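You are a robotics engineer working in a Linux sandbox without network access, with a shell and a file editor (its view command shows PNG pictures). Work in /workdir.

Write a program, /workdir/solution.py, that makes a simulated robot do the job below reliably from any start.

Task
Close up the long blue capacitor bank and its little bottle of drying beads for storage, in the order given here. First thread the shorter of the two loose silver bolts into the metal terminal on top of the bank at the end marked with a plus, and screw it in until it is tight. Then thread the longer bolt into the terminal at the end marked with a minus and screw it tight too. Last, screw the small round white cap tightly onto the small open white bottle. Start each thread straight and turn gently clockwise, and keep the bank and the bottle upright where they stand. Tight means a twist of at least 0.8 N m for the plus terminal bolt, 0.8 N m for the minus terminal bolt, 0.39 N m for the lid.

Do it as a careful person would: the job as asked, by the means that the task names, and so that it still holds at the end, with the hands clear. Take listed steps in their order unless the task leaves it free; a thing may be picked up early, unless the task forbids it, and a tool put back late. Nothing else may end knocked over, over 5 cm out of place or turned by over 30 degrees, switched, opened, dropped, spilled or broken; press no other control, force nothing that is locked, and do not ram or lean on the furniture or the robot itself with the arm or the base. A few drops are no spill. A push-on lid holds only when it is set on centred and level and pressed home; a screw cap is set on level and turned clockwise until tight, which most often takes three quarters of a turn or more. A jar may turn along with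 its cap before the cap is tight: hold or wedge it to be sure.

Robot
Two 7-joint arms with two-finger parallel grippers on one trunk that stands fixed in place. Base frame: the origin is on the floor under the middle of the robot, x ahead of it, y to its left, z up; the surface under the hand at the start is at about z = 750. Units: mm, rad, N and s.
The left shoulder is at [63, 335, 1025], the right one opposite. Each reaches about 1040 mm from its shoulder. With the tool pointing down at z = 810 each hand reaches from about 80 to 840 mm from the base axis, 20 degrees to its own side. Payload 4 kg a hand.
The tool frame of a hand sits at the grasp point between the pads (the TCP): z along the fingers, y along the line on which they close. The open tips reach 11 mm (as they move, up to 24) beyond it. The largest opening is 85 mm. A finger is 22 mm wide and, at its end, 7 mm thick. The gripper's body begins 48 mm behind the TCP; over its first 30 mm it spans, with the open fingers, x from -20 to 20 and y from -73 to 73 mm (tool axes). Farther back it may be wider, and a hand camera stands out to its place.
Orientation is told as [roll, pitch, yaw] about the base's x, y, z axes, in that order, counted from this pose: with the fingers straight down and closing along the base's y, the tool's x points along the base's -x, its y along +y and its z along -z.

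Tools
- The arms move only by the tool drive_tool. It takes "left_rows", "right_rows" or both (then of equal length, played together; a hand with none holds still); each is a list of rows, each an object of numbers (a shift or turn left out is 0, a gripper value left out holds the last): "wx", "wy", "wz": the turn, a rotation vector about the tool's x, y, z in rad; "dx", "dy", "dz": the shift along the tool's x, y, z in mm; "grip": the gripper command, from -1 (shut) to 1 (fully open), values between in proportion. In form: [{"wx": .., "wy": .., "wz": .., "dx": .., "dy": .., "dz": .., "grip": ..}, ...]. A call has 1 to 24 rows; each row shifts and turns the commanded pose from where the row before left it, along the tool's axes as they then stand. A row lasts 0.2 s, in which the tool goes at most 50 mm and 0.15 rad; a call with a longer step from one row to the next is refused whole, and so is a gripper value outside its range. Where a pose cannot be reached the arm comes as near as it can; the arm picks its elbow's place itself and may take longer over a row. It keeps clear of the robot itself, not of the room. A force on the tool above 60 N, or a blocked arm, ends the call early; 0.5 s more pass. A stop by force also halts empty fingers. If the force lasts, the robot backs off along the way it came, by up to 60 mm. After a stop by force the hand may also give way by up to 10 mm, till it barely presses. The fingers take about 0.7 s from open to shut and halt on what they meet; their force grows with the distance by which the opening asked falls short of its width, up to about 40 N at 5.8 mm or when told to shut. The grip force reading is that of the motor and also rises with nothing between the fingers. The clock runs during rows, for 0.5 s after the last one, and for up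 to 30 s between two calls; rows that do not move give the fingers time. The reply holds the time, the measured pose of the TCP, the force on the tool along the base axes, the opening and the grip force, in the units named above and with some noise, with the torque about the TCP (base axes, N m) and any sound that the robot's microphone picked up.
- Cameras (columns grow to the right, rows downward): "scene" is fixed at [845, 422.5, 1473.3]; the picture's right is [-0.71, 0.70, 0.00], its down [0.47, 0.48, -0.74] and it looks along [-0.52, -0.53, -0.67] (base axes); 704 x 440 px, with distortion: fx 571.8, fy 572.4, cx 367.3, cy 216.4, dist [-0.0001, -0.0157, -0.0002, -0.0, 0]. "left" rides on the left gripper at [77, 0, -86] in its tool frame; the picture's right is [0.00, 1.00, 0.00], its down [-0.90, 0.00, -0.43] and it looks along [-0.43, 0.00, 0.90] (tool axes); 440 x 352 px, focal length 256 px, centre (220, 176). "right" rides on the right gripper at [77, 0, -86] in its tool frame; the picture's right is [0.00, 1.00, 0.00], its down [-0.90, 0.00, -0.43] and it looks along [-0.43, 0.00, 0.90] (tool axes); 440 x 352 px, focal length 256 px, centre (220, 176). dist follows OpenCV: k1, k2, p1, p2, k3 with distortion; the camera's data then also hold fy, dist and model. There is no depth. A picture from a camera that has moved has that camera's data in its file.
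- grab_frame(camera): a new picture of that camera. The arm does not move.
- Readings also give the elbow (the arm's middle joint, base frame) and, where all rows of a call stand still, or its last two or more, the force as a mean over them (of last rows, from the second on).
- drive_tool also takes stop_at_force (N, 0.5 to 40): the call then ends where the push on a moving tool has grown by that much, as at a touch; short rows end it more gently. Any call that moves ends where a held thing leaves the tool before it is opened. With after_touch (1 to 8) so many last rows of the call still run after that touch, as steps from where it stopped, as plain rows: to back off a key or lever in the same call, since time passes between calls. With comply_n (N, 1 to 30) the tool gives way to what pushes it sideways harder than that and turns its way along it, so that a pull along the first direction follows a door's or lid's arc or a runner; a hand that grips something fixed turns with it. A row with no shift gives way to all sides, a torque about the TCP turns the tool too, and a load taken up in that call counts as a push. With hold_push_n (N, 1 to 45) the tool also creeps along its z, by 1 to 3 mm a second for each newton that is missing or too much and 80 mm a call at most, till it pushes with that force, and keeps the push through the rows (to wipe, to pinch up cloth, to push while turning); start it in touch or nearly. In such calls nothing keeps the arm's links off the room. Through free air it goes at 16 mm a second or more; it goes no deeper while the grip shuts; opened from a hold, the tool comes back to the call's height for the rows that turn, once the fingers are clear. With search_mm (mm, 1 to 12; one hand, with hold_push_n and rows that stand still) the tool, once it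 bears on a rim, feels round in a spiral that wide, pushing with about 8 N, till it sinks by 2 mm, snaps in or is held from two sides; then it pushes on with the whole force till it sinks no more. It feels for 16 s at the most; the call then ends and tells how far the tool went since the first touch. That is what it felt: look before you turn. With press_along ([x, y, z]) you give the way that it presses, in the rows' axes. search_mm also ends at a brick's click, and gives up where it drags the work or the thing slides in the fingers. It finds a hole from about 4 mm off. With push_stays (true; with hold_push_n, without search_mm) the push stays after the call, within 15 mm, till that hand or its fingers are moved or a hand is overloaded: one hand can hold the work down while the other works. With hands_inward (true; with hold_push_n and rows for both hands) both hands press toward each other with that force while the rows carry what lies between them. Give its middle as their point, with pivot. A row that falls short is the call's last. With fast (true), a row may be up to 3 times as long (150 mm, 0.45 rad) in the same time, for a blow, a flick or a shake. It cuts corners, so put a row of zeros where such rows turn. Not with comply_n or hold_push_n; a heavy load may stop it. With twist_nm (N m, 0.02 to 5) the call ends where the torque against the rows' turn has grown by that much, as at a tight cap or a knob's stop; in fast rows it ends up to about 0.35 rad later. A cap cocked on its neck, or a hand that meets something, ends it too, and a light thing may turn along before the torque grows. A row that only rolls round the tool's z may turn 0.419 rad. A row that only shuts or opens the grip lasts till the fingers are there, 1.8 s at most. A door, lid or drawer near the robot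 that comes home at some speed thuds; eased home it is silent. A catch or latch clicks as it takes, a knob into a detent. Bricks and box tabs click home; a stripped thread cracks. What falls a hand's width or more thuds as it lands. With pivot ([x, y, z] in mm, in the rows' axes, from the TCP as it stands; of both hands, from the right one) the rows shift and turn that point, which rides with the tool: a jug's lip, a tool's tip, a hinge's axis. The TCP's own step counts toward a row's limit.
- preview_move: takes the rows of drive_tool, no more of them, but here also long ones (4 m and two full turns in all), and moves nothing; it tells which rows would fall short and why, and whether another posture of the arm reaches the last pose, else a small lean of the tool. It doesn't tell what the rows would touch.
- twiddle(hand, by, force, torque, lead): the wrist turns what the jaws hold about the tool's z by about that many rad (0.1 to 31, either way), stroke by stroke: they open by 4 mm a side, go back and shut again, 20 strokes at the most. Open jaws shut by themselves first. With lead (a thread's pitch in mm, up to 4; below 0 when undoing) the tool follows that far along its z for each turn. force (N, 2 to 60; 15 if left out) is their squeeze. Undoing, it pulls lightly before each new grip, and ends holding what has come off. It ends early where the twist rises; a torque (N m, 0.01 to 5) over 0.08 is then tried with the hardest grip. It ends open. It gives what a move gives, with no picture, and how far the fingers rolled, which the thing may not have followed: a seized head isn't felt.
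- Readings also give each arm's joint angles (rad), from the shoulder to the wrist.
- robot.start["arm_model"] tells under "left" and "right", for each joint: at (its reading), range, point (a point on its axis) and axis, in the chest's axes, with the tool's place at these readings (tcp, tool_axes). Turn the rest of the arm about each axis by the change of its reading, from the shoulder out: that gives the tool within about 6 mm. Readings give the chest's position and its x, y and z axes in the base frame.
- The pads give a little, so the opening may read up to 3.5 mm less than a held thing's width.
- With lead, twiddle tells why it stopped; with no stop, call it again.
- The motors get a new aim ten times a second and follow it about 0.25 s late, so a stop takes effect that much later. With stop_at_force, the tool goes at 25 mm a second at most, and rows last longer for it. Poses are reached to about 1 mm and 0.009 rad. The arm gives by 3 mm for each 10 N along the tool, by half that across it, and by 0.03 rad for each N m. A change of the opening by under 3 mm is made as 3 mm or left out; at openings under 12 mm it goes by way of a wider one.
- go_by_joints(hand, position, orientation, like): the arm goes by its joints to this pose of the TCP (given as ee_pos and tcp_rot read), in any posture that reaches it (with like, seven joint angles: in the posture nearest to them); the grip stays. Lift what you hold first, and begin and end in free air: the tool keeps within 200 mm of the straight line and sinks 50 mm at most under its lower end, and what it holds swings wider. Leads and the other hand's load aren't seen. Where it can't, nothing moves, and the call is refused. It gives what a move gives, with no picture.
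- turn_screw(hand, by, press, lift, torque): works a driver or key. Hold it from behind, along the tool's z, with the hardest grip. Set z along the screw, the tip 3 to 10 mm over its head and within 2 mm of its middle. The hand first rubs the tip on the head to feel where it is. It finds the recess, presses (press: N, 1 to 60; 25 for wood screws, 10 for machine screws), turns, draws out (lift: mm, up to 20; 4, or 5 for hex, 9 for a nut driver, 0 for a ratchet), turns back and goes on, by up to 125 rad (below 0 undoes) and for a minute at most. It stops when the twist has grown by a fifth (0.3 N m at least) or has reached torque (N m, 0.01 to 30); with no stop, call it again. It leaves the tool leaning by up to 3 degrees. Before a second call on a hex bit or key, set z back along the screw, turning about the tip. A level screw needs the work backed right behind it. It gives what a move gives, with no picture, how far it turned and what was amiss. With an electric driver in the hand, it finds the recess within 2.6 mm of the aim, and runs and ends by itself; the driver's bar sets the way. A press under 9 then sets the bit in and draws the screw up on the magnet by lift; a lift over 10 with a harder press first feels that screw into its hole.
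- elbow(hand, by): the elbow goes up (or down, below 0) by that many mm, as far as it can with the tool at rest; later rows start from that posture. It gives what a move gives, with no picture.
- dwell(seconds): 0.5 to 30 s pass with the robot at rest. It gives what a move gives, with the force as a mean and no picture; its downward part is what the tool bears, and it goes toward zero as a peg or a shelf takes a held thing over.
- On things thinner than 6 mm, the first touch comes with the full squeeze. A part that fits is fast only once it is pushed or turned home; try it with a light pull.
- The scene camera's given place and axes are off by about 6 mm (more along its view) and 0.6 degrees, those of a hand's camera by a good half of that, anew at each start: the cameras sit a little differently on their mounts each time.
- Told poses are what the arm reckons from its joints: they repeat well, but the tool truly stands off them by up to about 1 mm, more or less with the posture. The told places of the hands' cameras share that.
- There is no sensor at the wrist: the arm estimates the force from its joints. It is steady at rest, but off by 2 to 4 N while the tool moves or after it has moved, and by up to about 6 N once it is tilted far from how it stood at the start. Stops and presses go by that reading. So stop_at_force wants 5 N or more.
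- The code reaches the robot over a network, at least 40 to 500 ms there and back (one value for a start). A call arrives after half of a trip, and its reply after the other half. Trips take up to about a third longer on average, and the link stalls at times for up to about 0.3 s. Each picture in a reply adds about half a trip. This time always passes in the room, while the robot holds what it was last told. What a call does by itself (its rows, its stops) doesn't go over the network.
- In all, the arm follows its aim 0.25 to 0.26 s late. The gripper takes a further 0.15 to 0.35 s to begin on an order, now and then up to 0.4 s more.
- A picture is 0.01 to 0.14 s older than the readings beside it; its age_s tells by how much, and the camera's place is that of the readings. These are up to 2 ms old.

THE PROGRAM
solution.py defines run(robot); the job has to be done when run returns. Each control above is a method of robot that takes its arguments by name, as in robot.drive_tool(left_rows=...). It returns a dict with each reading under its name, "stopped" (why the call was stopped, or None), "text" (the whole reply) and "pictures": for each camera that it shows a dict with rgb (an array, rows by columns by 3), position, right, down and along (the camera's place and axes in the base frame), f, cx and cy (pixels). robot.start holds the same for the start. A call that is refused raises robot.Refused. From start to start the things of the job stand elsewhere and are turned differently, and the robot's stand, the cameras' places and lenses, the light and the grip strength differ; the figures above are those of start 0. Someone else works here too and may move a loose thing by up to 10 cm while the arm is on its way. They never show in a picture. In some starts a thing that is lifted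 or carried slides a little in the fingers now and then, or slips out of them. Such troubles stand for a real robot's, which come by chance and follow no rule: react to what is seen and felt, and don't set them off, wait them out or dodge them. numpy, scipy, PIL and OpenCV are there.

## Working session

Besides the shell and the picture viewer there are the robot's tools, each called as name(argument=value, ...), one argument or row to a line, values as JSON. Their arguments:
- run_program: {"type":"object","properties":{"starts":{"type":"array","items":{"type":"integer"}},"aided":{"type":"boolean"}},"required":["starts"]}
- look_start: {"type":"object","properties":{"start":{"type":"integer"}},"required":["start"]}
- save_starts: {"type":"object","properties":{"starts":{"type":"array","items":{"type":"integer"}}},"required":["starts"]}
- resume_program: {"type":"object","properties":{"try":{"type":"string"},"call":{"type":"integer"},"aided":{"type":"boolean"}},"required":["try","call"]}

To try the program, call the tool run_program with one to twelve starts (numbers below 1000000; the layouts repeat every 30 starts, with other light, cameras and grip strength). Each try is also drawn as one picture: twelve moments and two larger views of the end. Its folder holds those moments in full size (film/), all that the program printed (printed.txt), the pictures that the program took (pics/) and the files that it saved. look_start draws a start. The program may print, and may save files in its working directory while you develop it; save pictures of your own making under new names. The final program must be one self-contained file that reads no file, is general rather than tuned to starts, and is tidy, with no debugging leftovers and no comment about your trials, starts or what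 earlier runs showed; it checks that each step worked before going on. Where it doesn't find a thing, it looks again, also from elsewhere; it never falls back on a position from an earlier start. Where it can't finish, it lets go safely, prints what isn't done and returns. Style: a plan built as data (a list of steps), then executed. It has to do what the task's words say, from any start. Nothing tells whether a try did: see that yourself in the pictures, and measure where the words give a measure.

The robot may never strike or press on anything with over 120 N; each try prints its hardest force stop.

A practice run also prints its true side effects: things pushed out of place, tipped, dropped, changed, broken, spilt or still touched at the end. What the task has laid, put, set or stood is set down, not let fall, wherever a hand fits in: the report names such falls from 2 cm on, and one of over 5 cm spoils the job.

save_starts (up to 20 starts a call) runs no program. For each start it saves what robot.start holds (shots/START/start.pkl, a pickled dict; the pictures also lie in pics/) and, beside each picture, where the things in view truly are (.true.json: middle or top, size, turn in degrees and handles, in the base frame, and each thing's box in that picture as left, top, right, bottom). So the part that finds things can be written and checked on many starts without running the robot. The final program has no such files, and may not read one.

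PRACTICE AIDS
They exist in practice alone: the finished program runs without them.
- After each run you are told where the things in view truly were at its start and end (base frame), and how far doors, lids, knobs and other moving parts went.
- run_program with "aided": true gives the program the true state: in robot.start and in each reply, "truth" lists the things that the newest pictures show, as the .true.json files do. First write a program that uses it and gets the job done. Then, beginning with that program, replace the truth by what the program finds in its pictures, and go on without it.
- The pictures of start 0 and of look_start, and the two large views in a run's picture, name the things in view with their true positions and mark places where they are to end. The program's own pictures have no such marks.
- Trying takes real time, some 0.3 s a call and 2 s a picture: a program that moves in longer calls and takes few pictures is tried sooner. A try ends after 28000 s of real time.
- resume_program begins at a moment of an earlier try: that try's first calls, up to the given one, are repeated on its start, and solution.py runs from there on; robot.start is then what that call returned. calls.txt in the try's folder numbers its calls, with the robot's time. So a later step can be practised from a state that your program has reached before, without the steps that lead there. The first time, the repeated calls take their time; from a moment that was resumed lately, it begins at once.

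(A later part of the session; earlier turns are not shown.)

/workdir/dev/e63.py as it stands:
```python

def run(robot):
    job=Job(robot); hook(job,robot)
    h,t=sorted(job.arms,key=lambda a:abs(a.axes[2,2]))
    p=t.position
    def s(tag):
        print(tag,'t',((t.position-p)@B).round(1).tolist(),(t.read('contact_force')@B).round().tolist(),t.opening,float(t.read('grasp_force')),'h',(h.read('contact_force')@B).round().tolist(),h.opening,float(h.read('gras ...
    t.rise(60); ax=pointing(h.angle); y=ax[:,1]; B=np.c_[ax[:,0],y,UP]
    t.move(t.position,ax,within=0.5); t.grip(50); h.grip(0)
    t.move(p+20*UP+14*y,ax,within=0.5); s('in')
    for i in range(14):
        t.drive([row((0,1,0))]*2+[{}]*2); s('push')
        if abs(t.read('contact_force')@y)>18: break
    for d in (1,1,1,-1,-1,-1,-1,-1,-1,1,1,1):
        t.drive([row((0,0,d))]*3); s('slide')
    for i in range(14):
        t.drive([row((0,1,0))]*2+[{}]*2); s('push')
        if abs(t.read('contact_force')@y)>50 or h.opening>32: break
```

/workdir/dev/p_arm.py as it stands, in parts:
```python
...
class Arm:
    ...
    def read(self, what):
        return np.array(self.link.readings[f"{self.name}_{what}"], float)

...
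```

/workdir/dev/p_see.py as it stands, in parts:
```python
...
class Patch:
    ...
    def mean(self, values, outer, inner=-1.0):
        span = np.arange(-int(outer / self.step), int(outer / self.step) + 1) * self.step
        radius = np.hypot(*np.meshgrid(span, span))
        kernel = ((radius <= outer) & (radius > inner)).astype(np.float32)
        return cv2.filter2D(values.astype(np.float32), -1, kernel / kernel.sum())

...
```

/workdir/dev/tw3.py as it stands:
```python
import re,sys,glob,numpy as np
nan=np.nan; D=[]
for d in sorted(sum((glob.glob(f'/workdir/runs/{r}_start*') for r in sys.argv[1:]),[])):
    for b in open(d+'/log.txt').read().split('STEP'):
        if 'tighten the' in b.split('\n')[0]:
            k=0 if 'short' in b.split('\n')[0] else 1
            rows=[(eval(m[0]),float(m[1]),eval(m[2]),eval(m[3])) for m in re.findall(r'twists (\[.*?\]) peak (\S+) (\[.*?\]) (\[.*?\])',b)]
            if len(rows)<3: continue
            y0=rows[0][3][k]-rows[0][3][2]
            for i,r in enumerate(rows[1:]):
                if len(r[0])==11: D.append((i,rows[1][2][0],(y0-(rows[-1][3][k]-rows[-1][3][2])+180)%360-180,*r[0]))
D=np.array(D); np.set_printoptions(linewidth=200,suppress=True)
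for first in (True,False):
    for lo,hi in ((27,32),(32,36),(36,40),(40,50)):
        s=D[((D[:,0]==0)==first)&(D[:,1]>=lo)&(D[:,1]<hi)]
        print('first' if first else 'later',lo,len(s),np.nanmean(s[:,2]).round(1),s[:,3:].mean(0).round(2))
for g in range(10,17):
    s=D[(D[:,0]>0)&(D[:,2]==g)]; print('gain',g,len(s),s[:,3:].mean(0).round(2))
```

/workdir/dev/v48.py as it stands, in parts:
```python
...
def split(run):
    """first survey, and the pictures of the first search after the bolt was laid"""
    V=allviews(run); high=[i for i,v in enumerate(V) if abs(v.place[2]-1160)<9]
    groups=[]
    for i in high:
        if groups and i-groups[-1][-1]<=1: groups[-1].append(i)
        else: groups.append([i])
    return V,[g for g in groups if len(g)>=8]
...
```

```bash
cd /workdir; R=$(grep -l "twists .* peak" runs/*/log.txt | sed -E 's#runs/([0-9]+)_.*#\1#' | sort -u | tr '\n' ' '); echo $R; python3 dev/tw3.py $R 2>&1 | cut -c1-160 | tail -20; for r in $(grep -l -E "hex (quick|press)|fly t" runs/*/printed.txt); do echo $r; cut -c1-900 $r | head -12; done
```

```text
037 040 042 048 050 055 056 058 090
first 27 23 11.9 [0.29 0.37 0.49 0.61 0.68 0.66 0.72 0.7  0.72 0.72 0.71]
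first 32 31 12.1 [0.33 0.44 0.56 0.62 0.66 0.7  0.68 0.66 0.67 0.63 0.7 ]
first 36 27 12.3 [0.23 0.35 0.5  0.65 0.68 0.66 0.6  0.68 0.69 0.62 0.68]
first 40 18 15.0 [0.28 0.45 0.56 0.67 0.84 0.9  0.91 0.93 0.89 0.92 0.91]
later 27 74 11.8 [0.53 0.56 0.61 0.65 0.66 0.63 0.62 0.59 0.56 0.58 0.61]
later 32 110 11.9 [0.55 0.57 0.59 0.63 0.68 0.67 0.63 0.61 0.6  0.61 0.61]
later 36 76 12.1 [0.58 0.55 0.62 0.66 0.69 0.73 0.68 0.66 0.61 0.59 0.58]
later 40 23 15.0 [0.77 0.82 0.88 0.92 0.93 0.84 0.83 0.81 0.8  0.87 0.86]
gain 10 18 [0.56 0.52 0.55 0.65 0.69 0.63 0.64 0.6  0.55 0.5  0.44]
gain 11 69 [0.5  0.52 0.57 0.61 0.63 0.64 0.62 0.56 0.53 0.52 0.53]
gain 12 108 [0.55 0.57 0.63 0.65 0.65 0.67 0.65 0.63 0.6  0.64 0.64]
gain 13 52 [0.61 0.58 0.58 0.61 0.75 0.71 0.64 0.66 0.62 0.62 0.62]
gain 14 15 [0.64 0.71 0.7  0.83 0.75 0.76 0.63 0.76 0.72 0.68 0.76]
gain 15 8 [0.61 0.77 0.79 0.93 0.98 0.82 0.81 0.73 0.73 0.8  0.8 ]
gain 16 11 [0.82 0.78 0.92 1.06 0.97 0.99 0.94 0.88 0.86 0.91 0.92]
runs/009_start0/printed.txt
===== hex slow
  th 0.45 op 12.8 -> 13.6 yaw -1.246 Tz 0.14 F [0.0, -0.8, -0.3] stopped in row 6 (ri
  th 0.5 op 13.6 -> 14.8 yaw -1.85 Tz 0.2 F [1.2, -1.5, 2.1] -
      truth supercapacitor bank [571.0, -54.0, 821.0] 104.0 0 None
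      truth plus terminal bolt [609.0, -208.0, 911.0] 101.0 0 None
===== hex quick
  th 0.5 op 13.6 -> 14.8 yaw -1.847 Tz 0.0 F [2.4, -0.3, 1.4] -
      truth supercapacitor bank [571.0, -54.0, 821.0] 104.0 0 None
      truth plus terminal bolt [609.0, -208.0, 911.0] 101.0 0 None
===== flange
  th 0.1 op 17.2 -> 16.4 yaw -1.073 Tz -0.21 F [-0.6, -0.9, -1.0] stopped in row 2 (ri
  th 0.15 op 17.2 -> 17.2 yaw -1.105 Tz -0.19 F [-1.0, -1.1, -1.6] stopped in row 2 (ri
runs/059_start322/printed.txt
start 252.0 bank -95.0
    swept [(0.26, 26.9, [-2.0, -2.0, 1.0]), (0.27, 27.9, [1.0, 4.0, 0.0])] None []
slow 240.0 bank -96.0
    swept [(0.54, 26.9, [2.0, -4.0, 0.0]), (0.09, 27.9, [1.0, 2.0, 0.0])] None []
slow 240.0 bank -96.0
    swept [(0.25, 26.9, [1.0, -3.0, 2.0]), (0.19, 27.9, [1.0, 1.0, 1.0])] None []
slow 240.0 bank -96.0
    swept [(0.21, 27.3, [1.0, 0.0, 2.0]), (0.25, 27.9, [2.0, 3.0, -0.0])] None []
fast 240.0 bank -96.0
    swept [(0.22, 27.3, [1.0, 0.0, 1.0]), (0.21, 27.9, [2.0, 3.0, 2.0])] None []
fast 240.0 bank -96.0
    swept [(0.53, 26.9, [-2.0, -1.0, 2.0]), (0.14, 13.2, [3.0, 4.0, 2.0])] None []
runs/061_start322/printed.txt
flange tip 263.0 (0.16, [-2.0, 0.0, 0.0], 17.2, 17.2, '') 252.0 (0.08, [1.0, 1.0, 1.0], 17.2, 17.2, '') 252.0
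flange deep 263.0 (0.17, [-1.0, -2.0, -1.0], 16.8, 16.8, '') 252.0 (0.07, [-2.0, -1.0, 1.0], 16.8, 16.4, '') 251.0
tips on washer 40 262.0 (0.04, [-7.0, -14.0, 36.0], 23.5, 38.4, '') 255.0 (0.19, [-4.0, -8.0, 37.0], 24.4, 29.2, '') 254.0
washer 262.0 (0.19, [-2.0, 5.0, 2.0], 27.5, 27.9, '') 248.0 (0.24, [-2.0, -4.0, 2.0], 27.9, 27.9, '') 248.0
hex 248.0 (-0.0, [-5.0, -8.0, 6.0], 14.7, 13.2, '') 249.0 (-0.09, [1.0, 4.0, 3.0], 14.7, 13.7, '') 248.0
hex quick 248.0 (-0.01, [-1.0, -1.0, 1.0], 14.7, 0.0, 'stopped in row 4 (right hand):') 248.0 (-0.23, [-1.0, 2.0, 5.0], 14.7, 13.7, '') 249.0
hex fast 248.0 (-0.15, [-3.0, -0.0, 4.0], 14.7, 13.7, '') 248.0 (-0.15, [-4.0, -1.0, 4.0], 14.7, 13.7, '') 248.0
hex press 40 248.0 (-0.04, [-8.0, -14.0, 40.0], 14.7, 13.7, '') 249.0 (-0.06, [-6.0, -5.0, 40.0], 14.7, 13.7, '') 249.0
Traceback (most recent call last):
runs/062_start322/printed.txt
hex 263.0 (-0.13, [-1.0, 1.0, 3.0], [0.0, 1.4, 41.8], 14.7, 13.7, '') 250.0 (-0.16, [0.0, 2.0, 6.0], [0.4, 0.5, 41.7], 17.6, 13.7, '') 250.0 [0. 0.]
hex quick 255.0 (-0.17, [-3.0, -2.0, 4.0], [0.5, -0.2, 41.6], 14.7, 13.7, '') 250.0 (-0.19, [1.0, 0.0, 4.0], [0.3, -0.3, 41.8], 14.7, 13.7, '') 250.0 [0. 0.]
hex fast 261.0 (-0.19, [-2.0, -1.0, 5.0], [0.4, 0.0, 41.9], 14.7, 13.7, '') 250.0 (-0.11, [-0.0, -0.0, 3.0], [0.0, 0.9, 41.8], 14.7, 13.7, '') 250.0 [0. 0.]
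hex press 20 257.0 (-0.19, [-5.0, -4.0, 20.0], [1.2, -2.0, 41.4], 14.7, 13.7, '') 249.0 (-0.12, [-6.0, -4.0, 22.0], [1.2, -2.0, 41.6], 14.7, 13.7, '') 249.0 [0. 0.]
hex press 40 264.0 (-0.1, [-7.0, -14.0, 39.0], [2.5, -5.1, 41.2], 14.7, 13.7, '') 248.0 (-0.06, [-6.0, -13.0, 40.0], [2.4, -5.2, 41.1], 14.7, 13.7, '') 248.0 [0. 0.]
flange + tips 40 262.0 (0.29, [-7.0, -9.0, 40.0], [2.2, -1.4, 4.7], 16.8, 16.8, '') 250.0 (0.37, [-5.0, -9.0, 42.0], [4.1, -3.1, 4.7], 16.8, 17.2, '') 250.0 [0. 1.]
runs/072_start307/printed.txt
start 269.0 -176.0; slow 258.0 -176.0; slow 258.0 -176.0; slow 258.0 -176.0; fly t 257.0 -176.0; fly t 258.0 -177.0; fly t 258.0 -177.0; fly t 258.0 -177.0; fly h 258.0 -177.0; fly h 258.0 -177.0; fly h 258.0 -177.0; fly h 258.0 -177.0; hex 258.0 -177.0; hex 258.0 -177.0; hex 258.0 -177.0; hex quick 258.0 -177.0; hex quick 258.0 -177.0; hex quick 258.0 -177.0; F [-3.9 -2.3 18. ] F [-0.2 -3.3  7.4] hex press 20 258.0 -177.0; F [-6.5 -1.4 18.9] F [ 0.3 -1.8  7.3] hex press 20 258.0 -177.0; F [-6.1 -2.1 24.5] F [-0.8 -2.8  1. ] hex press 35 258.0 -177.0; F [-3.4  2.6 17.3] F [-0.7 -0.1  1.5] hex press 35 258.0 -177.0; 
runs/073_start307/printed.txt
start 269.0 -176.0; slow 258.0 -176.0; slow 258.0 -176.0; slow 258.0 -176.0; F [-1. -1. 23.] [0. 2. 2.] F [7. 4. 8.] 16.8 hex press 25 258.0 -177.0; 
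F [ 1.  0. 24.] [-4.  0.  2.] F [-1. -0.  9.] 16.8 hex press 25 258.0 -177.0; 
F [-2. -1. 28.] [-4.  1.  2.] F [-3. -3.  2.] 17.3 hex press 45 258.0 -177.0; 
F [-1. -0. 28.] [-4.  0.  2.] F [-2. -2.  2.] 17.3 hex press 45 258.0 -177.0; 
F [ 1.  0. 27.] [-4.  0.  2.] F [-3. -3.  3.] 17.3 hex press 45 257.0 -177.0; 
```

```bash
cd /workdir; for d in runs/06[3-9]_* runs/07[0-7]_*; do echo "== $d $(tail -n 25 $d/solution.py | md5sum | cut -c1-6) $(wc -l < $d/printed.txt)"; done; for e in e65 e66 e69; do for d in runs/06[3-9]_* runs/07[0-9]_*; do if [ "$(tail -n 3 $d/solution.py)" == "$(tail -n 3 dev/$e.py)" ]; then echo "#### $e $d"; cut -c1-330 $d/printed.txt | head -14; fi; done; done; tail -n 14 dev/e69.py
```

```text
== runs/063_start322 cef551 40
== runs/064_start322 dd7b31 8
== runs/065_start307 dd7b31 8
== runs/066_start322 36db62 6
== runs/067_start307 36db62 6
== runs/068_start322 71a1bd 14
== runs/069_start307 71a1bd 14
== runs/070_start322 9b6dc3 3
== runs/071_start307 9b6dc3 3
== runs/072_start307 0094a1 0
== runs/073_start307 36a28a 5
== runs/074_start307 593f23 2
== runs/075_start322 593f23 2
== runs/076_start342 018b50 2
== runs/076_start343 018b50 1
== runs/076_start344 018b50 1
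== runs/076_start345 018b50 1
== runs/076_start346 018b50 1
== runs/076_start347 018b50 1
== runs/076_start348 018b50 1
== runs/076_start349 018b50 2
== runs/076_start350 018b50 9
== runs/076_start351 018b50 2
== runs/076_start352 018b50 1
== runs/076_start353 018b50 1
== runs/077_start350 cbe6ca 20
#### e65 runs/068_start322
252.0
40 0 0.04 252.0 [ 0.09 -0.02] 0.07 [7, 21, 5, 3, 0, 4, -13, 12, 15, 21, 1]
40 3 0.04 252.0 [ 0.02 -0.02] -0.0 [20, 21, 14, -3, 6, 4, -11, -15, 1, -16, -26]
40 0 0.11 252.0 [ 0.03 -0.1 ] -0.07 [-11, 13, -12, -18]
0 0 0.04 241.0 [0.25 0.3 ] 0.55 [46, 47, 14, 52, 55, 73, 54, 78, 57, 70, 57]
0 0 0.04 240.0 [0.36 0.33] 0.7 [75, 54, 53, 60, 63, 63, 86, 93, 89, 74, 54]
0 3 0.04 240.0 [0.34 0.33] 0.67 [93, 84, 88, 57, 53, 54, 74, 83, 66, 67, 14]
0 0 0.04 240.0 [0.41 0.28] 0.69 [87, 71, 66, 54, 52, 79, 69, 96, 82, 66, 41]
0 3 0.04 240.0 [0.34 0.3 ] 0.64 [100, 80, 51, 60, 18, 29, 54, 85, 88, 79, 55]
0 0 0.11 240.0 [0.34 0.2 ] 0.53 [38, 56, 71, 49]
0 0 0.11 240.0 [0.27 0.24] 0.52 [55, 35, 98, 18]
0 0 0.11 239.0 [0.27 0.22] 0.49 [52, 27, 59, 58]
40 0 0.04 239.0 [-0.   -0.07] -0.07 [-4, -9, -7, 15, -17, -16, -12, -3, -11, -15, -1]
40 0 0.11 239.0 [0.05 0.01] 0.06 [6, -5, 20, 2]
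#### e65 runs/069_start307
269.0
40 0 0.04 269.0 [0.35 0.01] 0.36 [29, 41, 25, 66, 37, 39, 23, 21, 32, 41, 37]
40 3 0.04 269.0 [0.39 0.04] 0.43 [24, 52, 50, 44, 32, 54, 53, 37, 46, 33, 48]
40 0 0.11 269.0 [0.32 0.05] 0.37 [34, 58, 27, 28]
0 0 0.04 259.0 [0.63 0.33] 0.96 [72, 86, 87, 91, 85, 145, 134, 102, 79, 93, 78]
0 0 0.04 258.0 [0.74 0.28] 1.02 [73, 63, 101, 99, 101, 115, 145, 95, 104, 122, 108]
0 3 0.04 259.0 [0.66 0.28] 0.94 [64, 70, 116, 107, 101, 111, 100, 122, 92, 67, 89]
0 0 0.04 258.0 [0.68 0.33] 1.0 [64, 96, 101, 91, 101, 126, 111, 112, 117, 81, 107]
0 3 0.04 258.0 [0.77 0.23] 1.0 [61, 68, 106, 90, 120, 115, 132, 110, 115, 106, 79]
0 0 0.11 258.0 [0.66 0.28] 0.93 [94, 122, 99, 58]
0 0 0.11 258.0 [0.69 0.33] 1.02 [56, 136, 133, 83]
0 0 0.11 258.0 [0.65 0.35] 1.0 [80, 101, 124, 95]
40 0 0.04 258.0 [0.5  0.01] 0.51 [37, 69, 49, 59, 50, 43, 53, 54, 24, 56, 66]
40 0 0.11 258.0 [0.53 0.01] 0.54 [60, 44, 37, 74]
#### e66 runs/070_start322
2 0 [50, 54, 50, 54, 50, 54, 50, 54, 50, 46, 50, 54, 50, 54, 58, 62, 58, 62] 54.0 stopped in row 6 (left hand): the torque grew by the amount asked; the commanded pose is now the measured one
1 0 [50, 54, 58, 54, 58, 54, 50, 54, 50, 46, 50, 54, 58, 54, 50, 54, 58, 54] 53.0 stopped in row 3 (right hand): the torque grew by the amount asked; the commanded pose is now the measured one
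1 40 [12, 8, 12, 8, 12, 8, 12, 8, 4, 8, 12, 8, 12, 8, 12, 8, 4, 2] 8.0 stopped in row 3 (right hand): the torque grew by the amount asked; the commanded pose is now the measured one
#### e66 runs/071_start307
2 0 [50, 46, 42, 46, 50, 54, 50, 54, 50, 46, 50, 46, 50, 46, 42, 46, 50, 54] 49.0 stopped in row 7 (right hand): the torque grew by the amount asked; the commanded pose is now the measured one
1 0 [50, 54, 50, 46, 42, 46, 42, 46, 50, 46, 42, 46, 42, 46, 42, 46, 42, 46] 45.0 stopped in row 3 (right hand): the torque grew by the amount asked; the commanded pose is now the measured one
1 40 [12, 16, 12, 16, 12, 8, 4, 8, 12, 8, 4, 8, 12, 8, 4, 8, 12, 8] 8.0 stopped in row 2 (right hand): the torque grew by the amount asked; the commanded pose is now the measured one
#### e69 runs/074_start307
0 [[48, 45, 42, 39, 36, 39, 36, 39, 36, 39, 36, 33, 36, 39, 36, 39], [48, 45, 48, 45, 48, 45, 42, 39, 42, 45, 42, 45, 42, 39, 42, 39]] [37. 43.] [[1.7, -1.6, 0.7], [1.4, 1.4, 1.6]]
40 [[8, 5, 8, 11, 14, 11, 8, 5], [8, 5, 8, 11, 14, 11, 14, 11]] [10. 12.] [[0.8, -1.4, 1.1], [2.1, 0.5, 0.9]]
#### e69 runs/075_start322
0 [[48, 51, 48, 51, 54, 57, 60, 63, 66, 69, 72, 69, 66, 69, 72, 69], [48, 45, 48, 51, 48, 51, 48, 51, 48, 51, 48, 51, 54, 51, 48, 51]] [64. 50.] [[1.5, -0.1, -0.8], [-0.1, 1.0, 1.8]]
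40 [[8, 5, 8, 11, 8, 5, 8, 11], [8, 11, 8, 5, 2, 5, 2, 5]] [9. 4.] [[1.2, 1.8, -0.8], [-0.1, 0.5, 1.0]]
    C={holder:ch,turner:ct}; A={a:a.angle for a in C}; P={a:a.position for a in C}
    def back():
        job.link.drive({a:[grip_row(40),{},{}] for a in C})
        job.link.drive({a:a.rows_about(C[a],wrap(a.angle-A[a]))+[{}] for a in C})
    for i in range(3):
        job.link.drive({a:[grip_row(0),{},{}] for a in C}); job.link.drive({a:a.rows_about(C[a],0.44,step=0.03) for a in C}); back()
    for grip,l0,n in ((0,0.48,16),(40,0.08,8)):
        level={a:l0 for a in C}; L=[]
        for i in range(n):
            job.link.drive({a:[grip_row(grip),{},{}] for a in C}); L.append([round(level[a]*100) for a in C])
            for a in C:
                s=a.drive(a.rows_about(C[a],0.07,step=0.012),twist_nm=level[a]); level[a]=max(0.02,level[a]+(0.03 if s else -0.03))
            back()
        print(grip,np.array(L).T.tolist(),np.mean(L[3:],0).round(),[(a.position-P[a]).round(1).tolist() for a in C])
```

```bash
cd /workdir; tail -n 8 dev/e63.py; cut -c1-150 runs/063_start322/printed.txt; for r in 064_start322 065_start307 066_start322 067_start307; do echo "## $r"; cut -c1-220 runs/$r/printed.txt; done
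```

```text
    for i in range(14):
        t.drive([row((0,1,0))]*2+[{}]*2); s('push')
        if abs(t.read('contact_force')@y)>18: break
    for d in (1,1,1,-1,-1,-1,-1,-1,-1,1,1,1):
        t.drive([row((0,0,d))]*3); s('slide')
    for i in range(14):
        t.drive([row((0,1,0))]*2+[{}]*2); s('push')
        if abs(t.read('contact_force')@y)>50 or h.opening>32: break
in t [-0.0, 13.3, 20.0] [1.0, 3.0, 4.0] 50.4 0.2 h [1.0, 1.0, 0.0] 27.5 29.7 
push t [-0.1, 15.0, 19.8] [0.0, 1.0, 4.0] 50.4 1.3 h [1.0, 1.0, 1.0] 27.5 29.7 
push t [0.4, 16.2, 19.7] [0.0, 1.0, 3.0] 50.4 1.4 h [1.0, 2.0, 1.0] 27.5 29.6 
push t [0.4, 16.5, 19.6] [-0.0, -2.0, 2.0] 50.8 2.5 h [1.0, 2.0, 1.0] 27.5 30.0 
push t [0.4, 17.0, 19.5] [-0.0, -5.0, 1.0] 51.2 3.6 h [1.0, 3.0, 1.0] 27.5 30.0 
push t [0.1, 17.9, 19.4] [-2.0, -7.0, 1.0] 51.7 4.5 h [0.0, 5.0, 1.0] 27.5 30.1 
push t [0.3, 18.6, 19.4] [-1.0, -9.0, 1.0] 52.1 4.9 h [0.0, 5.0, 1.0] 27.5 29.7 
push t [0.4, 19.6, 19.5] [-2.0, -10.0, 2.0] 52.1 6.0 h [-0.0, 7.0, 1.0] 27.5 29.8 
push t [0.3, 21.0, 19.8] [-1.0, -11.0, 1.0] 52.5 6.6 h [-1.0, 9.0, 2.0] 27.5 29.8 
push t [0.6, 21.8, 19.7] [-1.0, -12.0, 1.0] 52.5 7.2 h [-1.0, 9.0, 2.0] 27.5 29.5 
push t [0.7, 23.1, 19.7] [-2.0, -14.0, 0.0] 52.7 8.1 h [-1.0, 11.0, 1.0] 27.5 30.1 
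push t [0.8, 24.5, 20.0] [-1.0, -15.0, 0.0] 52.7 9.1 h [-1.0, 13.0, 2.0] 27.5 30.2 
push t [1.0, 25.6, 20.2] [-0.0, -17.0, 1.0] 53.1 8.9 h [-2.0, 14.0, 2.0] 27.5 29.6 
push t [1.0, 26.1, 20.0] [-1.0, -18.0, 2.0] 53.1 10.5 h [-2.0, 15.0, 2.0] 27.5 29.9 
slide t [1.0, 26.3, 19.8] [-1.0, -19.0, 4.0] 53.5 10.4 h [-2.0, 15.0, 2.0] 27.5 29.5 
slide t [1.0, 26.2, 19.4] [-0.0, -18.0, 10.0] 54.0 10.9 h [-2.0, 14.0, 2.0] 27.5 29.9 
slide t [0.8, 25.5, 18.3] [1.0, -17.0, 13.0] 54.0 11.4 h [-2.0, 14.0, 2.0] 27.5 29.4 
slide t [0.9, 26.0, 18.4] [0.0, -18.0, 10.0] 53.5 10.9 h [-2.0, 14.0, 2.0] 27.5 29.8 
slide t [1.0, 26.8, 18.7] [-1.0, -19.0, 4.0] 53.5 10.6 h [-2.0, 15.0, 2.0] 27.5 29.9 
slide t [1.1, 27.2, 18.9] [-2.0, -18.0, -0.0] 53.1 8.5 h [-2.0, 17.0, 2.0] 27.5 30.3 
slide t [1.2, 27.1, 19.0] [-3.0, -18.0, -4.0] 52.7 8.5 h [-2.0, 17.0, 2.0] 27.5 29.5 
slide t [1.9, 27.6, 20.5] [-3.0, -18.0, -8.0] 52.7 8.1 h [-2.0, 18.0, 2.0] 27.5 29.6 
slide t [2.6, 27.3, 23.6] [-2.0, -17.0, -8.0] 52.7 8.2 h [-2.0, 18.0, 2.0] 27.5 30.2 
slide t [2.4, 27.2, 23.3] [-0.0, -17.0, -3.0] 53.1 9.0 h [-2.0, 17.0, 2.0] 27.5 30.0 
slide t [2.5, 26.7, 23.2] [1.0, -17.0, 2.0] 53.1 9.8 h [-2.0, 15.0, 2.0] 27.5 29.9 
slide t [2.4, 26.2, 23.0] [3.0, -16.0, 6.0] 53.5 9.8 h [-1.0, 14.0, 2.0] 27.5 29.4 
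push t [2.5, 27.0, 23.0] [3.0, -18.0, 6.0] 53.5 10.7 h [-2.0, 15.0, 2.0] 27.5 30.2 
push t [2.7, 28.1, 22.9] [2.0, -20.0, 6.0] 54.0 11.7 h [-2.0, 17.0, 2.0] 27.5 29.7 
push t [2.4, 29.1, 22.9] [3.0, -21.0, 5.0] 54.4 12.7 h [-2.0, 19.0, 2.0] 27.5 29.4 
push t [2.9, 30.4, 23.0] [1.0, -24.0, 5.0] 54.4 13.5 h [-3.0, 21.0, 2.0] 27.5 29.3 
push t [2.7, 31.2, 23.0] [2.0, -25.0, 4.0] 54.8 14.3 h [-3.0, 22.0, 3.0] 27.5 29.7 
push t [2.7, 32.1, 23.2] [1.0, -27.0, 4.0] 54.8 14.5 h [-3.0, 24.0, 3.0] 27.5 29.8 
push t [3.1, 33.6, 23.3] [0.0, -28.0, 5.0] 55.2 14.9 h [-3.0, 25.0, 3.0] 27.5 29.7 
push t [3.1, 34.2, 23.2] [1.0, -28.0, 7.0] 55.6 15.8 h [-5.0, 26.0, 4.0] 27.5 29.7 
push t [3.1, 35.4, 23.3] [1.0, -30.0, 6.0] 55.6 16.7 h [-4.0, 28.0, 3.0] 27.5 29.7 
push t [3.3, 36.7, 23.3] [1.0, -32.0, 5.0] 56.1 17.1 h [-5.0, 30.0, 4.0] 27.5 29.7 
push t [3.5, 37.8, 23.5] [1.0, -34.0, 5.0] 56.1 17.6 h [-6.0, 31.0, 4.0] 27.5 29.9 
push t [3.6, 38.9, 23.5] [1.0, -34.0, 5.0] 56.5 18.1 h [-7.0, 32.0, 5.0] 27.5 29.7 
push t [3.4, 40.3, 23.6] [2.0, -36.0, 3.0] 56.5 19.1 h [-7.0, 34.0, 4.0] 27.5 29.4 
push t [3.7, 41.6, 23.7] [1.0, -36.0, 4.0] 56.5 19.2 h [-6.0, 34.0, 6.0] 27.5 29.5 
## 064_start322
0 [0, 0, 0, 0, 0, 0, 0, 0, 0, 0, 0, 0, 0, 0, 0, 0]
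0 [-3, -7, -11, -14, -12, -7, -3, 1, 6, 9, 13, 16, 13, 9, 4, 0]
0 [6, 8, 12, 16, 12, 7, 3, 1, -3, -6, -10, -13, -11, -7, -2, 2]
0 [28, 28, 28, 28, 28, 28, 28, 28, 28, 28, 28, 28, 28, 28, 28, 28]
1 [0, 0, 0, 1, 1, 1, 0, 0, 0, 0, 0, -1, -1, 0, 0, 0]
1 [-4, -8, -11, -13, -11, -7, -4, -1, 3, 5, 9, 13, 9, 7, 3, 1]
1 [3, 7, 11, 13, 11, 7, 3, -2, -5, -9, -13, -16, -12, -8, -3, 0]
1 [28, 28, 28, 28, 28, 28, 28, 28, 28, 28, 28, 28, 28, 28, 28, 28]
## 065_start307
0 [0, 0, 0, 0, 0, 0, 0, 0, 0, 0, 0, 0, 0, 0, 0, 0]
0 [-7, -12, -15, -18, -16, -11, -5, 1, 2, 8, 10, 14, 9, 3, 0, -4]
0 [3, 6, 9, 11, 9, 6, 3, 1, -2, -5, -8, -11, -9, -6, -4, -1]
0 [28, 28, 28, 28, 28, 28, 28, 28, 28, 28, 28, 28, 28, 28, 28, 28]
1 [0, 0, 0, 0, 0, 0, 0, 0, 0, -1, -1, -1, -1, -1, -1, 0]
1 [-5, -11, -13, -16, -12, -7, -3, 2, 4, 9, 13, 16, 12, 8, 3, -1]
1 [2, 5, 6, 10, 7, 4, 3, 1, -4, -7, -8, -11, -9, -6, -3, -2]
1 [28, 28, 28, 28, 28, 28, 28, 28, 28, 28, 28, 28, 28, 28, 28, 28]
## 066_start322
1 0 3 7 11 10 15 21 34 38 41 45 43 43 42 40 35 38 35 34 32 30 28 23 22 18 16 11 8 -10 -20 -21 -25 -24 -23 -21 -20 -18 -16 -13 -12 -9
1 -6 -11 -15 -19 -23 -28 -32 -35 -39 -41 -43 -41 -39 -36 -32 -27 -21 -16 -10 -7 -2 1 5 10 14 19 24 29 30 34 37 38 35 31 26 23 18 15 9 6 2
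1 4 12 16 20 24 28 32 36 41 44 45 42 35 30 25 21 17 11 7 3 -1 -4 -9 -14 -19 -21 -26 -31 -32 -33 -34 -37 -35 -34 -31 -30 -24 -17 -13 -7 -3
0 1 7 9 9 12 35 70 70 70 70 69 66 62 61 62 59 52 51 46 17 -15 -29 -31 -29 -26 -24 -24 -21 -20
0 -1 -9 -14 -20 -26 -28 -29 -23 -19 -13 -7 -2 3 9 14 19 23 29 33 33 33 36 30 26 21 16 11 5 0
0 10 14 19 24 27 31 34 29 22 19 11 7 0 -3 -8 -13 -17 -23 -28 -30 -32 -33 -31 -29 -24 -19 -15 -8 -3
## 067_start307
1 0 3 8 10 15 22 26 28 29 31 35 34 34 35 40 39 42 44 45 45 44 40 41 37 35 36 32 32 27 23 18 14 11 7 5 1 -4 -5 -9 -9 -11 -13 -16 -19 -20 -20 -18 -17 -16 -15 -14 -11
1 -5 -13 -17 -22 -26 -28 -29 -28 -30 -30 -31 -1 -7 -14 -20 -21 -28 -31 -30 -30 -24 -16 -11 -6 -1 4 9 14 17 20 24 27 27 27 28 28 -2 5 12 16 22 26 29 30 31 30 29 22 17 11 6 0
1 5 7 10 13 18 21 24 27 31 34 37 1 4 8 13 18 21 25 29 26 22 20 16 12 7 2 -3 -7 -11 -15 -19 -22 -25 -28 -31 -33 -2 -6 -9 -13 -15 -19 -23 -26 -30 -26 -22 -20 -16 -12 -11 -7
0 0 1 3 1 8 29 54 55 56 56 56 53 51 51 48 46 46 40 40 27 -3 -22 -39
0 -7 -15 -21 -26 -30 -30 -32 -26 -20 -15 -10 -5 0 3 7 12 16 22 26 30 29 30 0
0 6 9 14 17 21 26 29 26 21 16 12 8 3 -1 -5 -9 -13 -19 -24 -27 -30 -31 -1
```

```bash
cd /workdir; cat > dev/tw4.py <<'E'
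import re,sys,glob,numpy as np
nan=np.nan; D=[]
for d in sorted(sum((glob.glob(f'/workdir/runs/{r}_start*') for r in sys.argv[1:]),[])):
    out=[]
    for b in open(d+'/log.txt').read().split('STEP'):
        if 'tighten the' in b.split('\n')[0]:
            k=0 if 'short' in b.split('\n')[0] else 1
            rows=[(eval(m[0]),float(m[1]),eval(m[2]),eval(m[3])) for m in re.findall(r'twists (\[.*?\]) peak (\S+) (\[.*?\]) (\[.*?\])',b)]
            if len(rows)<3: continue
            y0=rows[0][3][k]-rows[0][3][2]
            out.append((rows[1][2][0],(y0-(rows[-1][3][k]-rows[-1][3][2])+180)%360-180,round(float(np.mean([x for r in rows[1:] for x in r[0][3:]])),2)))
    if out: D.append((out[0][0],d.split('start')[-1],[o[1:] for o in out]))
print('; '.join(f"{f:.0f}N s{s} "+' '.join(f'{g:.0f}/{t}' for g,t in o) for f,s,o in sorted(D)))
E
python3 dev/tw4.py 037 040 042 048 050 055 056 058 090
```

```text
29N s192 12/0.56 12/0.74; 29N s367 13/0.57 12/0.59; 30N s190 12/0.66 12/0.69; 30N s328 12/0.64 11/0.43; 30N s301 13/0.72 12/0.7; 30N s322 11/0.7 12/0.66; 30N s217 12/0.87 11/0.56; 31N s127 12/0.73; 31N s188 12/0.7 12/0.76; 31N s371 12/0.48 12/0.65; 32N s197 12/0.7 11/0.42; 32N s268 11/0.67 11/0.72; 32N s266 13/0.61 12/0.71; 32N s316 13/0.61 12/0.8; 32N s198 13/0.6 12/0.52; 32N s264 12/0.93; 33N s184 14/0.62 12/0.74; 33N s265 10/0.5 12/0.46; 33N s333 11/0.81 10/0.62; 33N s234 13/1.0; 34N s183 13/0.66 12/0.77; 34N s260 14/0.93 14/0.89; 34N s307 10/0.64 12/0.56; 34N s329 11/0.7 12/0.52; 34N s261 13/0.66 10/0.6; 35N s186 11/0.46 12/0.65; 36N s120 11/0.72 11/0.64; 36N s372 13/0.77 13/0.6; 36N s245 12/0.66 13/0.73; 36N s221 12/0.65 13/0.86; 36N s247 11/0.72 13/0.6; 36N s193 12/0.66; 36N s253 11/0.54 13/0.6; 37N s199 12/0.75 12/0.76; 37N s269 12/0.55 12/0.68; 37N s180 12/0.66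 12/0.63; 37N s313 11/0.71 11/0.57; 38N s133 11/0.48; 38N s181 12/0.55 12/0.71; 38N s319 14/0.75 16/1.05; 38N s311 11/0.62 11/0.61; 38N s262 12/0.82 13/0.72; 38N s334 12/0.59 12/0.68; 40N s196 14/0.82; 40N s325 13/0.64 13/0.77; 40N s235 15/0.88 16/0.76; 41N s194 15/0.9 16/0.95; 42N s310 16/1.04 17/1.0; 42N s195 16/1.04; 42N s212 13/0.79 15/0.75; 42N s263 14/0.72; 43N s304 15/0.67 13/0.91; 44N s231 14/1.01 15/0.93; 44N s339 16/1.03 15/0.99; 44N s189 16/0.86 16/0.93
```

```bash
cd /workdir; grep -n "twiddle\|turn_screw" dev/e*.py | cut -c1-260; for r in $(grep -l -E "twiddle|turn_screw" runs/*/calls.txt); do echo $r $(grep -c -E "twiddle|turn_screw" $r); done
```

```text
dev/e11.py:19:    b.call('twiddle',show=h,hand=h,by=1.0,torque=0.9,force=60); print(yaw())
dev/e3.py:16:        b.call('twiddle',show=h,hand=h,by=3.0,lead=1.25,torque=1.0); b.pic(h,f'tw{i}'); b.tr(h,'plus','super')
dev/e4.py:4:        o=b.call('twiddle',show=h,hand=h,by=6.28,lead=1.25,torque=1.0); b.tr(h,'plus terminal bolt','super')
dev/e7.py:25:    b.call('twiddle',show=h,hand=h,by=2.0,lead=1.25,torque=0.9,force=60); b.tr(h,'plus terminal bolt','super')
runs/005_start0/calls.txt 4
runs/006_start0/calls.txt 9
runs/007_start0/calls.txt 8
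runs/008_start0/calls.txt 8
runs/009_start0/calls.txt 9
runs/010_start0/calls.txt 8
runs/011_start0/calls.txt 8
runs/012_start0/calls.txt 8
runs/013_start0/calls.txt 9
runs/016_start0/calls.txt 8
```

```bash
cd /workdir; cat dev/e4.py; cut -c1-420 runs/006_start0/printed.txt | tail -24; echo; tail -n 8 runs/009_start0/printed.txt | cut -c1-500; echo; cat dev/e11.py; cut -c1-400 runs/013_start0/printed.txt | tail -12
```

```text
def run(robot):
    b=B(robot); h='right'
    for i in range(5):
        o=b.call('twiddle',show=h,hand=h,by=6.28,lead=1.25,torque=1.0); b.tr(h,'plus terminal bolt','super')
    b.pic(h,'end')
twiddle t 145.8 r [608.3, -208.0, 956.0] [-0.018, 0.0, 1.059] F [-0.5, -0.4, -0.8] T [0.0, -0.07, 0.01] op 26.0 0.0 q7 -2.091 stop None
   >> ['fingers rolled: 6.283', 'strokes: 3']
      truth supercapacitor bank [571.0, -54.0, 821.0] 104.0 0 None
      truth plus terminal bolt [609.0, -208.0, 915.0] 110.0 0 None
twiddle t 177.2 r [608.3, -207.7, 954.2] [-0.019, -0.002, 1.058] F [-0.9, -0.6, -0.9] T [0.11, -0.16, 0.08] op 26.0 0.0 q7 -2.089 stop None
   >> ['fingers rolled: 6.283', 'strokes: 3']
      truth supercapacitor bank [571.0, -54.0, 821.0] 104.0 0 None
      truth plus terminal bolt [609.0, -208.0, 914.0] 111.0 0 None
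twiddle t 209.0 r [608.4, -207.5, 952.8] [-0.026, 0.0, 1.053] F [-0.9, -1.2, -1.3] T [0.17, -0.2, -0.05] op 24.8 0.1 q7 -2.098 stop None
   >> ['fingers rolled: 6.283', 'strokes: 3']
      truth supercapacitor bank [571.0, -54.0, 821.0] 104.0 0 None
      truth plus terminal bolt [609.0, -208.0, 913.0] 110.0 0 None
twiddle t 241.3 r [608.6, -206.9, 951.2] [-0.035, 0.002, 1.054] F [0.5, -1.5, -1.2] T [0.22, 0.06, -0.03] op 24.8 0.1 q7 -2.098 stop None
   >> ['fingers rolled: 6.283', 'strokes: 3']
      truth supercapacitor bank [571.0, -54.0, 821.0] 104.0 0 None
      truth plus terminal bolt [609.0, -208.0, 911.0] 110.0 0 None
twiddle t 273.1 r [606.9, -208.2, 951.3] [-0.039, 0.014, 1.065] F [-0.8, -0.9, -1.6] T [0.03, -0.22, 0.01] op 26.4 0.0 q7 -2.094 stop None
   >> ['fingers rolled: 6.283', 'strokes: 3']
      truth supercapacitor bank [571.0, -54.0, 821.0] 104.0 0 None
      truth plus terminal bolt [608.0, -208.0, 911.0] 102.0 0 None

  th 0.5 op 28.0 -> 27.6 yaw -1.24 Tz -0.35 F [0.0, -1.0, -1.2] stopped in row 3 (ri
  th 0.6 op 28.0 -> 27.6 yaw -1.84 Tz 0.38 F [0.4, -0.7, -1.3] -
      truth supercapacitor bank [571.0, -54.0, 821.0] 104.0 0 None
      truth plus terminal bolt [609.0, -208.0, 911.0] 98.0 0 None
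twiddle t 372.9 r [609.6, -208.4, 956.5] [-0.007, 0.0, -3.051] F [-0.9, -1.4, -1.2] T [0.18, -0.15, 0.01] op 20.8 0.1 q7 -0.15 stop None
   >> ['fingers rolled: 2.007', 'strokes: 2']
      truth supercapacitor bank [571.0, -54.0, 821.0] 104.0 0 None
      truth plus terminal bolt [609.0, -208.0, 911.0] 98.0 0 None

def run(robot):
    b=B(robot); h='right'
    def go(z,yaw=None):
        R=rotz(b.last['right_tcp_rot'][2] if yaw is None else yaw)@R0
        b.move(h,[608.7,-207.8,z],R,step=6,show=False);b.move(h,[608.7,-207.8,z],R,step=6,show=False)
    def yaw():
        T={t['name']:t for t in robot.grab_frame(camera='right')['truth']}
        return [T[n]['yaw'] for n in('plus terminal bolt','supercapacitor bank') if n in T]
    b.call('drive_tool',right_rows=[{'grip':0.0}])
    for tw in (0.03,0.06,0.1,0.15,0.2):
        go(975,-1.05); o=b.call('drive_tool',right_rows=[{'wz':0.05}]*12,twist_nm=tw); print('free',tw,(o['stopped'] or '-')[:20])
        if not o['stopped']: break
    go(916,-1.05); b.call('drive_tool',show=h,right_rows=[{'grip':-1},{},{}])
    for i in range(24):
        o=b.call('drive_tool',right_rows=[{'wz':0.015}])
        print('yaw %.1f'%np.degrees(o['right_tcp_rot'][2]),'Tz',o['right_wrist_torque'][2],o['right_contact_force'],o['right_opening'],yaw() if i%2 else '')
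    b.call('drive_tool',show=h,right_rows=[{'grip':0.0}])
    go(916,-1.05)
    b.call('twiddle',show=h,hand=h,by=1.0,torque=0.9,force=60); print(yaw())
yaw -73.5 Tz 0.53 [0.4, -0.9, -1.8] 27.6 
yaw -74.5 Tz 0.51 [0.9, -1.1, -2.0] 27.6 [99.0, 104.0]
yaw -75.5 Tz 0.58 [0.7, 0.1, -2.1] 27.6 
yaw -76.3 Tz 0.56 [0.8, 0.3, -2.0] 27.6 [98.0, 104.0]
yaw -77.1 Tz 0.54 [1.0, -0.2, -2.0] 28.0 
yaw -78.1 Tz 0.55 [0.2, -1.1, -1.6] 28.0 [98.0, 104.0]
yaw -79.4 Tz 0.29 [-1.4, -0.5, -0.4] 28.0 
yaw -80.1 Tz 0.32 [0.4, -1.1, 2.3] 28.0 [98.0, 104.0]
drive_tool t 294.1 r [608.1, -207.3, 919.9] [0.003, -0.005, -1.405] F [0.2, -0.9, -2.2] T [0.02, 0.01, -0.07] op 42.8 0.0 q7 0.998 stop None
twiddle t 305.1 r [608.8, -207.7, 920.5] [-0.002, 0.002, -2.051] F [-0.4, -1.3, -1.2] T [0.12, -0.1, -0.02] op 41.6 0.1 q7 0.592 stop None
   >> ['fingers rolled: 0.995', 'strokes: 1']
[98.0, 104.0]
```

```bash
cd /workdir; grep -a -E "top touch|side touch|stance" runs/090_start372/log.txt | cut -c1-250 | head -6; awk '{ if ($0 ~ / (59[0-9]|60[0-9]|61[0-9]|62[0-9])\.[0-9]/) print }' runs/090_start372/calls.txt | cut -c1-110 | head -40; head -3 runs/090_start372/calls.txt | cut -c1-200
```

```text
  stance 0.65 left 12.0 [90.0, 26.36, 90.0] [1.11, 0.92, -0.36, 1.22, -1.46, -1.6, 1.04] [638.73, -285.25, 950.0]
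  side touch [596.9, -159.8, 904.5] yaw [0.23, 80.1, -167.93] F [-0.2, 1.9, 1.6] T [0.06, 0.26, -0.18] 39.9  []
  top touch [611.9, -158.1, 911.3] yaw [-0.11, -0.11, -77.81] F [0.9, 0.0, -0.6] T [0.0, 0.24, -0.17] 39.9  []
  stance 0.59 left 276.0 [90.0, 26.36, 90.0] [-1.0, 0.65, -0.74, 2.02, 2.15, -1.26, -0.74] [310.69, 105.6, 950.0]
  side touch [439.8, 135.7, 903.9] yaw [-2.41, 79.98, 93.91] F [0.3, 0.2, 2.0] T [0.38, 0.09, 0.03] 40.3  []
  top touch [439.9, 119.7, 911.3] yaw [-0.11, 0.11, -173.78] F [1.9, -2.0, -0.8] T [0.42, 0.43, 0.07] 40.3  []
184 592.0 s drive_tool
185 593.5 s drive_tool
186 593.8 s grab_frame
187 596.3 s drive_tool
188 597.5 s drive_tool
189 598.8 s drive_tool
190 600.0 s drive_tool
191 603.3 s drive_tool
192 604.5 s drive_tool
193 606.3 s drive_tool
194 610.7 s drive_tool
195 612.5 s drive_tool
196 613.7 s drive_tool
197 615.9 s drive_tool
198 617.1 s drive_tool
199 618.4 s drive_tool
200 619.6 s drive_tool
201 624.2 s drive_tool
202 625.5 s drive_tool
203 627.3 s drive_tool
204 629.2 s drive_tool
1 7.8 s go_by_joints
2 16.0 s go_by_joints
3 17.8 s drive_tool
```

```bash
cd /workdir; awk '$1>=586 && $1<=632' runs/090_start372/trace.txt | cut -c1-170; sed -n 180,184p runs/090_start372/calls.txt; ls runs/090_start372/pics | sed -n 40,75p | tr '\n' ' '
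```

```text
587.1 go_by l 0 [528.2, -176.3, 1075.2] [0, 80, -168] [1.1, 0.9, -0.3, 1.2, -1.5, -1.6, 1.0] el [210, 34, 1284] F [-1.1, 2.0, 1.1] 39.9  
588.7 drive l 4 [528.0, -175.0, 975.2] [0, 80, -168] [1.1, 1.1, -0.3, 1.3, -1.4, -1.6, 0.8] el [225, 2, 1230] F [-2.8, 1.1, -0.8] 39.9  
592.0 drive l 3 [528.3, -175.7, 918.1] [0, 80, -168] [1.1, 1.2, -0.3, 1.3, -1.4, -1.6, 0.8] el [229, -17, 1193] F [-3.0, 2.6, 1.4] 39.9  
593.5 drive l 3 [567.5, -167.3, 918.4] [0, 79, -168] [1.1, 1.2, -0.3, 1.2, -1.4, -1.5, 0.8] el [249, -6, 1194] F [-0.9, 2.0, 1.9] 39.9  
596.3 drive l 4 [597.2, -160.0, 909.9] [0, 80, -168] [1.0, 1.2, -0.3, 1.2, -1.4, -1.5, 0.8] el [263, -2, 1184] F [-3.9, 1.1, 0.3] 39.9  
597.5 drive l 2 [596.8, -160.5, 911.5] [0, 80, -167] [1.0, 1.2, -0.3, 1.2, -1.4, -1.5, 0.8] el [263, -3, 1184] F [-1.5, 1.7, 1.4] 39.9  
598.8 drive l 2 [597.6, -159.4, 911.4] [0, 80, -168] [1.0, 1.2, -0.3, 1.2, -1.4, -1.5, 0.8] el [263, -1, 1186] F [0.0, 1.1, 0.6] 39.9  
600.0 drive l 2 [597.4, -159.6, 910.4] [0, 80, -168] [1.0, 1.2, -0.3, 1.2, -1.4, -1.5, 0.8] el [264, -2, 1185] F [-1.1, 0.8, 1.2] 39.9  
603.3 drive l 20 [597.8, -160.5, 903.5] [0, 80, -168] [1.0, 1.2, -0.3, 1.2, -1.4, -1.5, 0.8] el [264, -4, 1179] F [-0.8, 3.0, 1.3] 39.9 stopped in row 12 (left hand): the
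604.5 drive l 2 [596.9, -159.8, 904.5] [0, 80, -168] [1.0, 1.2, -0.3, 1.2, -1.4, -1.5, 0.8] el [264, -4, 1181] F [-0.2, 1.9, 1.6] 39.9  
606.3 drive r 3 [480.2, -585.5, 1059.9] [0, 0, 149] [-0.4, 0.4, 0.3, 1.3, -0.1, 1.5, 0.1] el [225, -404, 1405] F [1.1, -1.9, -0.3] 39.9  
610.7 drive r 18 [639.0, -284.7, 949.7] [0, 0, -78] [-0.1, 0.7, -0.3, 1.1, 0.2, 1.3, 1.6] el [342, -358, 1336] F [1.3, -1.1, 0.1] 39.9  
612.5 drive r 5 [610.7, -158.3, 949.8] [0, 0, -78] [0.1, 0.7, -0.3, 1.1, 0.2, 1.3, 1.3] el [339, -295, 1338] F [0.8, -1.2, 1.0] 39.9  
613.7 drive r 2 [612.1, -158.1, 953.3] [0, 0, -78] [0.1, 0.7, -0.3, 1.1, 0.2, 1.3, 1.3] el [339, -295, 1338] F [1.1, -1.3, 0.5] 39.9  
615.9 drive r 2 [611.8, -159.2, 922.9] [0, 0, -78] [0.1, 0.8, -0.3, 1.2, 0.2, 1.3, 1.3] el [347, -294, 1331] F [0.7, -0.9, 0.1] 39.9  
617.1 drive r 2 [611.7, -157.6, 924.3] [0, 0, -78] [0.1, 0.8, -0.3, 1.2, 0.2, 1.3, 1.3] el [346, -293, 1331] F [1.1, -1.4, -0.9] 39.9  
618.4 drive r 2 [611.4, -157.7, 923.3] [0, 0, -78] [0.1, 0.8, -0.3, 1.2, 0.2, 1.2, 1.3] el [345, -295, 1332] F [1.7, -2.5, 0.2] 39.9  
619.6 drive r 2 [612.8, -158.2, 923.6] [0, 0, -78] [0.1, 0.8, -0.3, 1.2, 0.2, 1.3, 1.3] el [347, -294, 1330] F [0.5, -1.3, 0.9] 39.9  
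624.2 drive r 24 [612.5, -159.0, 910.1] [0, 0, -78] [0.1, 0.8, -0.3, 1.2, 0.2, 1.2, 1.3] el [350, -294, 1327] F [0.6, -0.8, 1.1] 39.9 stopped in row 19 (right hand): the 
625.5 drive r 2 [611.9, -158.1, 911.3] [0, 0, -78] [0.1, 0.8, -0.3, 1.2, 0.2, 1.2, 1.3] el [350, -293, 1328] F [0.9, 0.0, -0.6] 39.9  
627.3 drive l 5 [597.0, -159.3, 904.3] [0, 80, -170] [1.0, 1.2, -0.3, 1.3, -1.3, -1.4, 0.7] el [265, 1, 1189] F [-0.8, 3.2, 0.7] 39.9  
627.3 drive r 5 [611.9, -158.4, 911.9] [0, 0, -80] [0.1, 0.8, -0.3, 1.2, 0.2, 1.2, 1.3] el [349, -292, 1328] F [0.5, -1.6, 0.1] 39.9  
629.2 drive l 5 [596.6, -159.1, 904.3] [0, 80, -173] [1.0, 1.2, -0.2, 1.3, -1.3, -1.4, 0.7] el [266, 5, 1195] F [-1.1, 3.2, 2.6] 39.9  
629.2 drive r 5 [612.4, -158.5, 911.8] [0, -1, -82] [0.2, 0.8, -0.3, 1.2, 0.2, 1.2, 1.3] el [348, -290, 1329] F [2.1, 0.0, -0.8] 39.9  
631.0 drive l 5 [596.8, -158.3, 905.0] [0, 80, -175] [1.0, 1.1, -0.2, 1.4, -1.3, -1.4, 0.7] el [267, 10, 1203] F [-1.8, 2.1, 0.8] 39.9  
631.0 drive r 5 [612.4, -158.6, 911.8] [0, -1, -85] [0.2, 0.8, -0.3, 1.2, 0.2, 1.2, 1.2] el [348, -289, 1329] F [0.3, -1.3, 0.1] 39.9  
180 575.4 s drive_tool
181 577.4 s drive_tool
182 587.1 s go_by_joints
183 588.7 s drive_tool
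184 592.0 s drive_tool
054_right.png 056_right.json 056_right.png 058_right.json 058_right.png 061_right.json 061_right.png 063_right.json 063_right.png 065_right.json 065_right.png 070_left.json 070_left.png 073_left.json 073_left.png 078_right.json 078_right.png 080_right.json 080_right.png 085_left.json 085_left.png 088_left.json 088_left.png 092_left.json 092_left.png 094_left.json 094_left.png 099_right.json 099_right.png 101_right.json 101_right.png 104_right.json 104_right.png 106_right.json 106_right.png 109_right.json 
```

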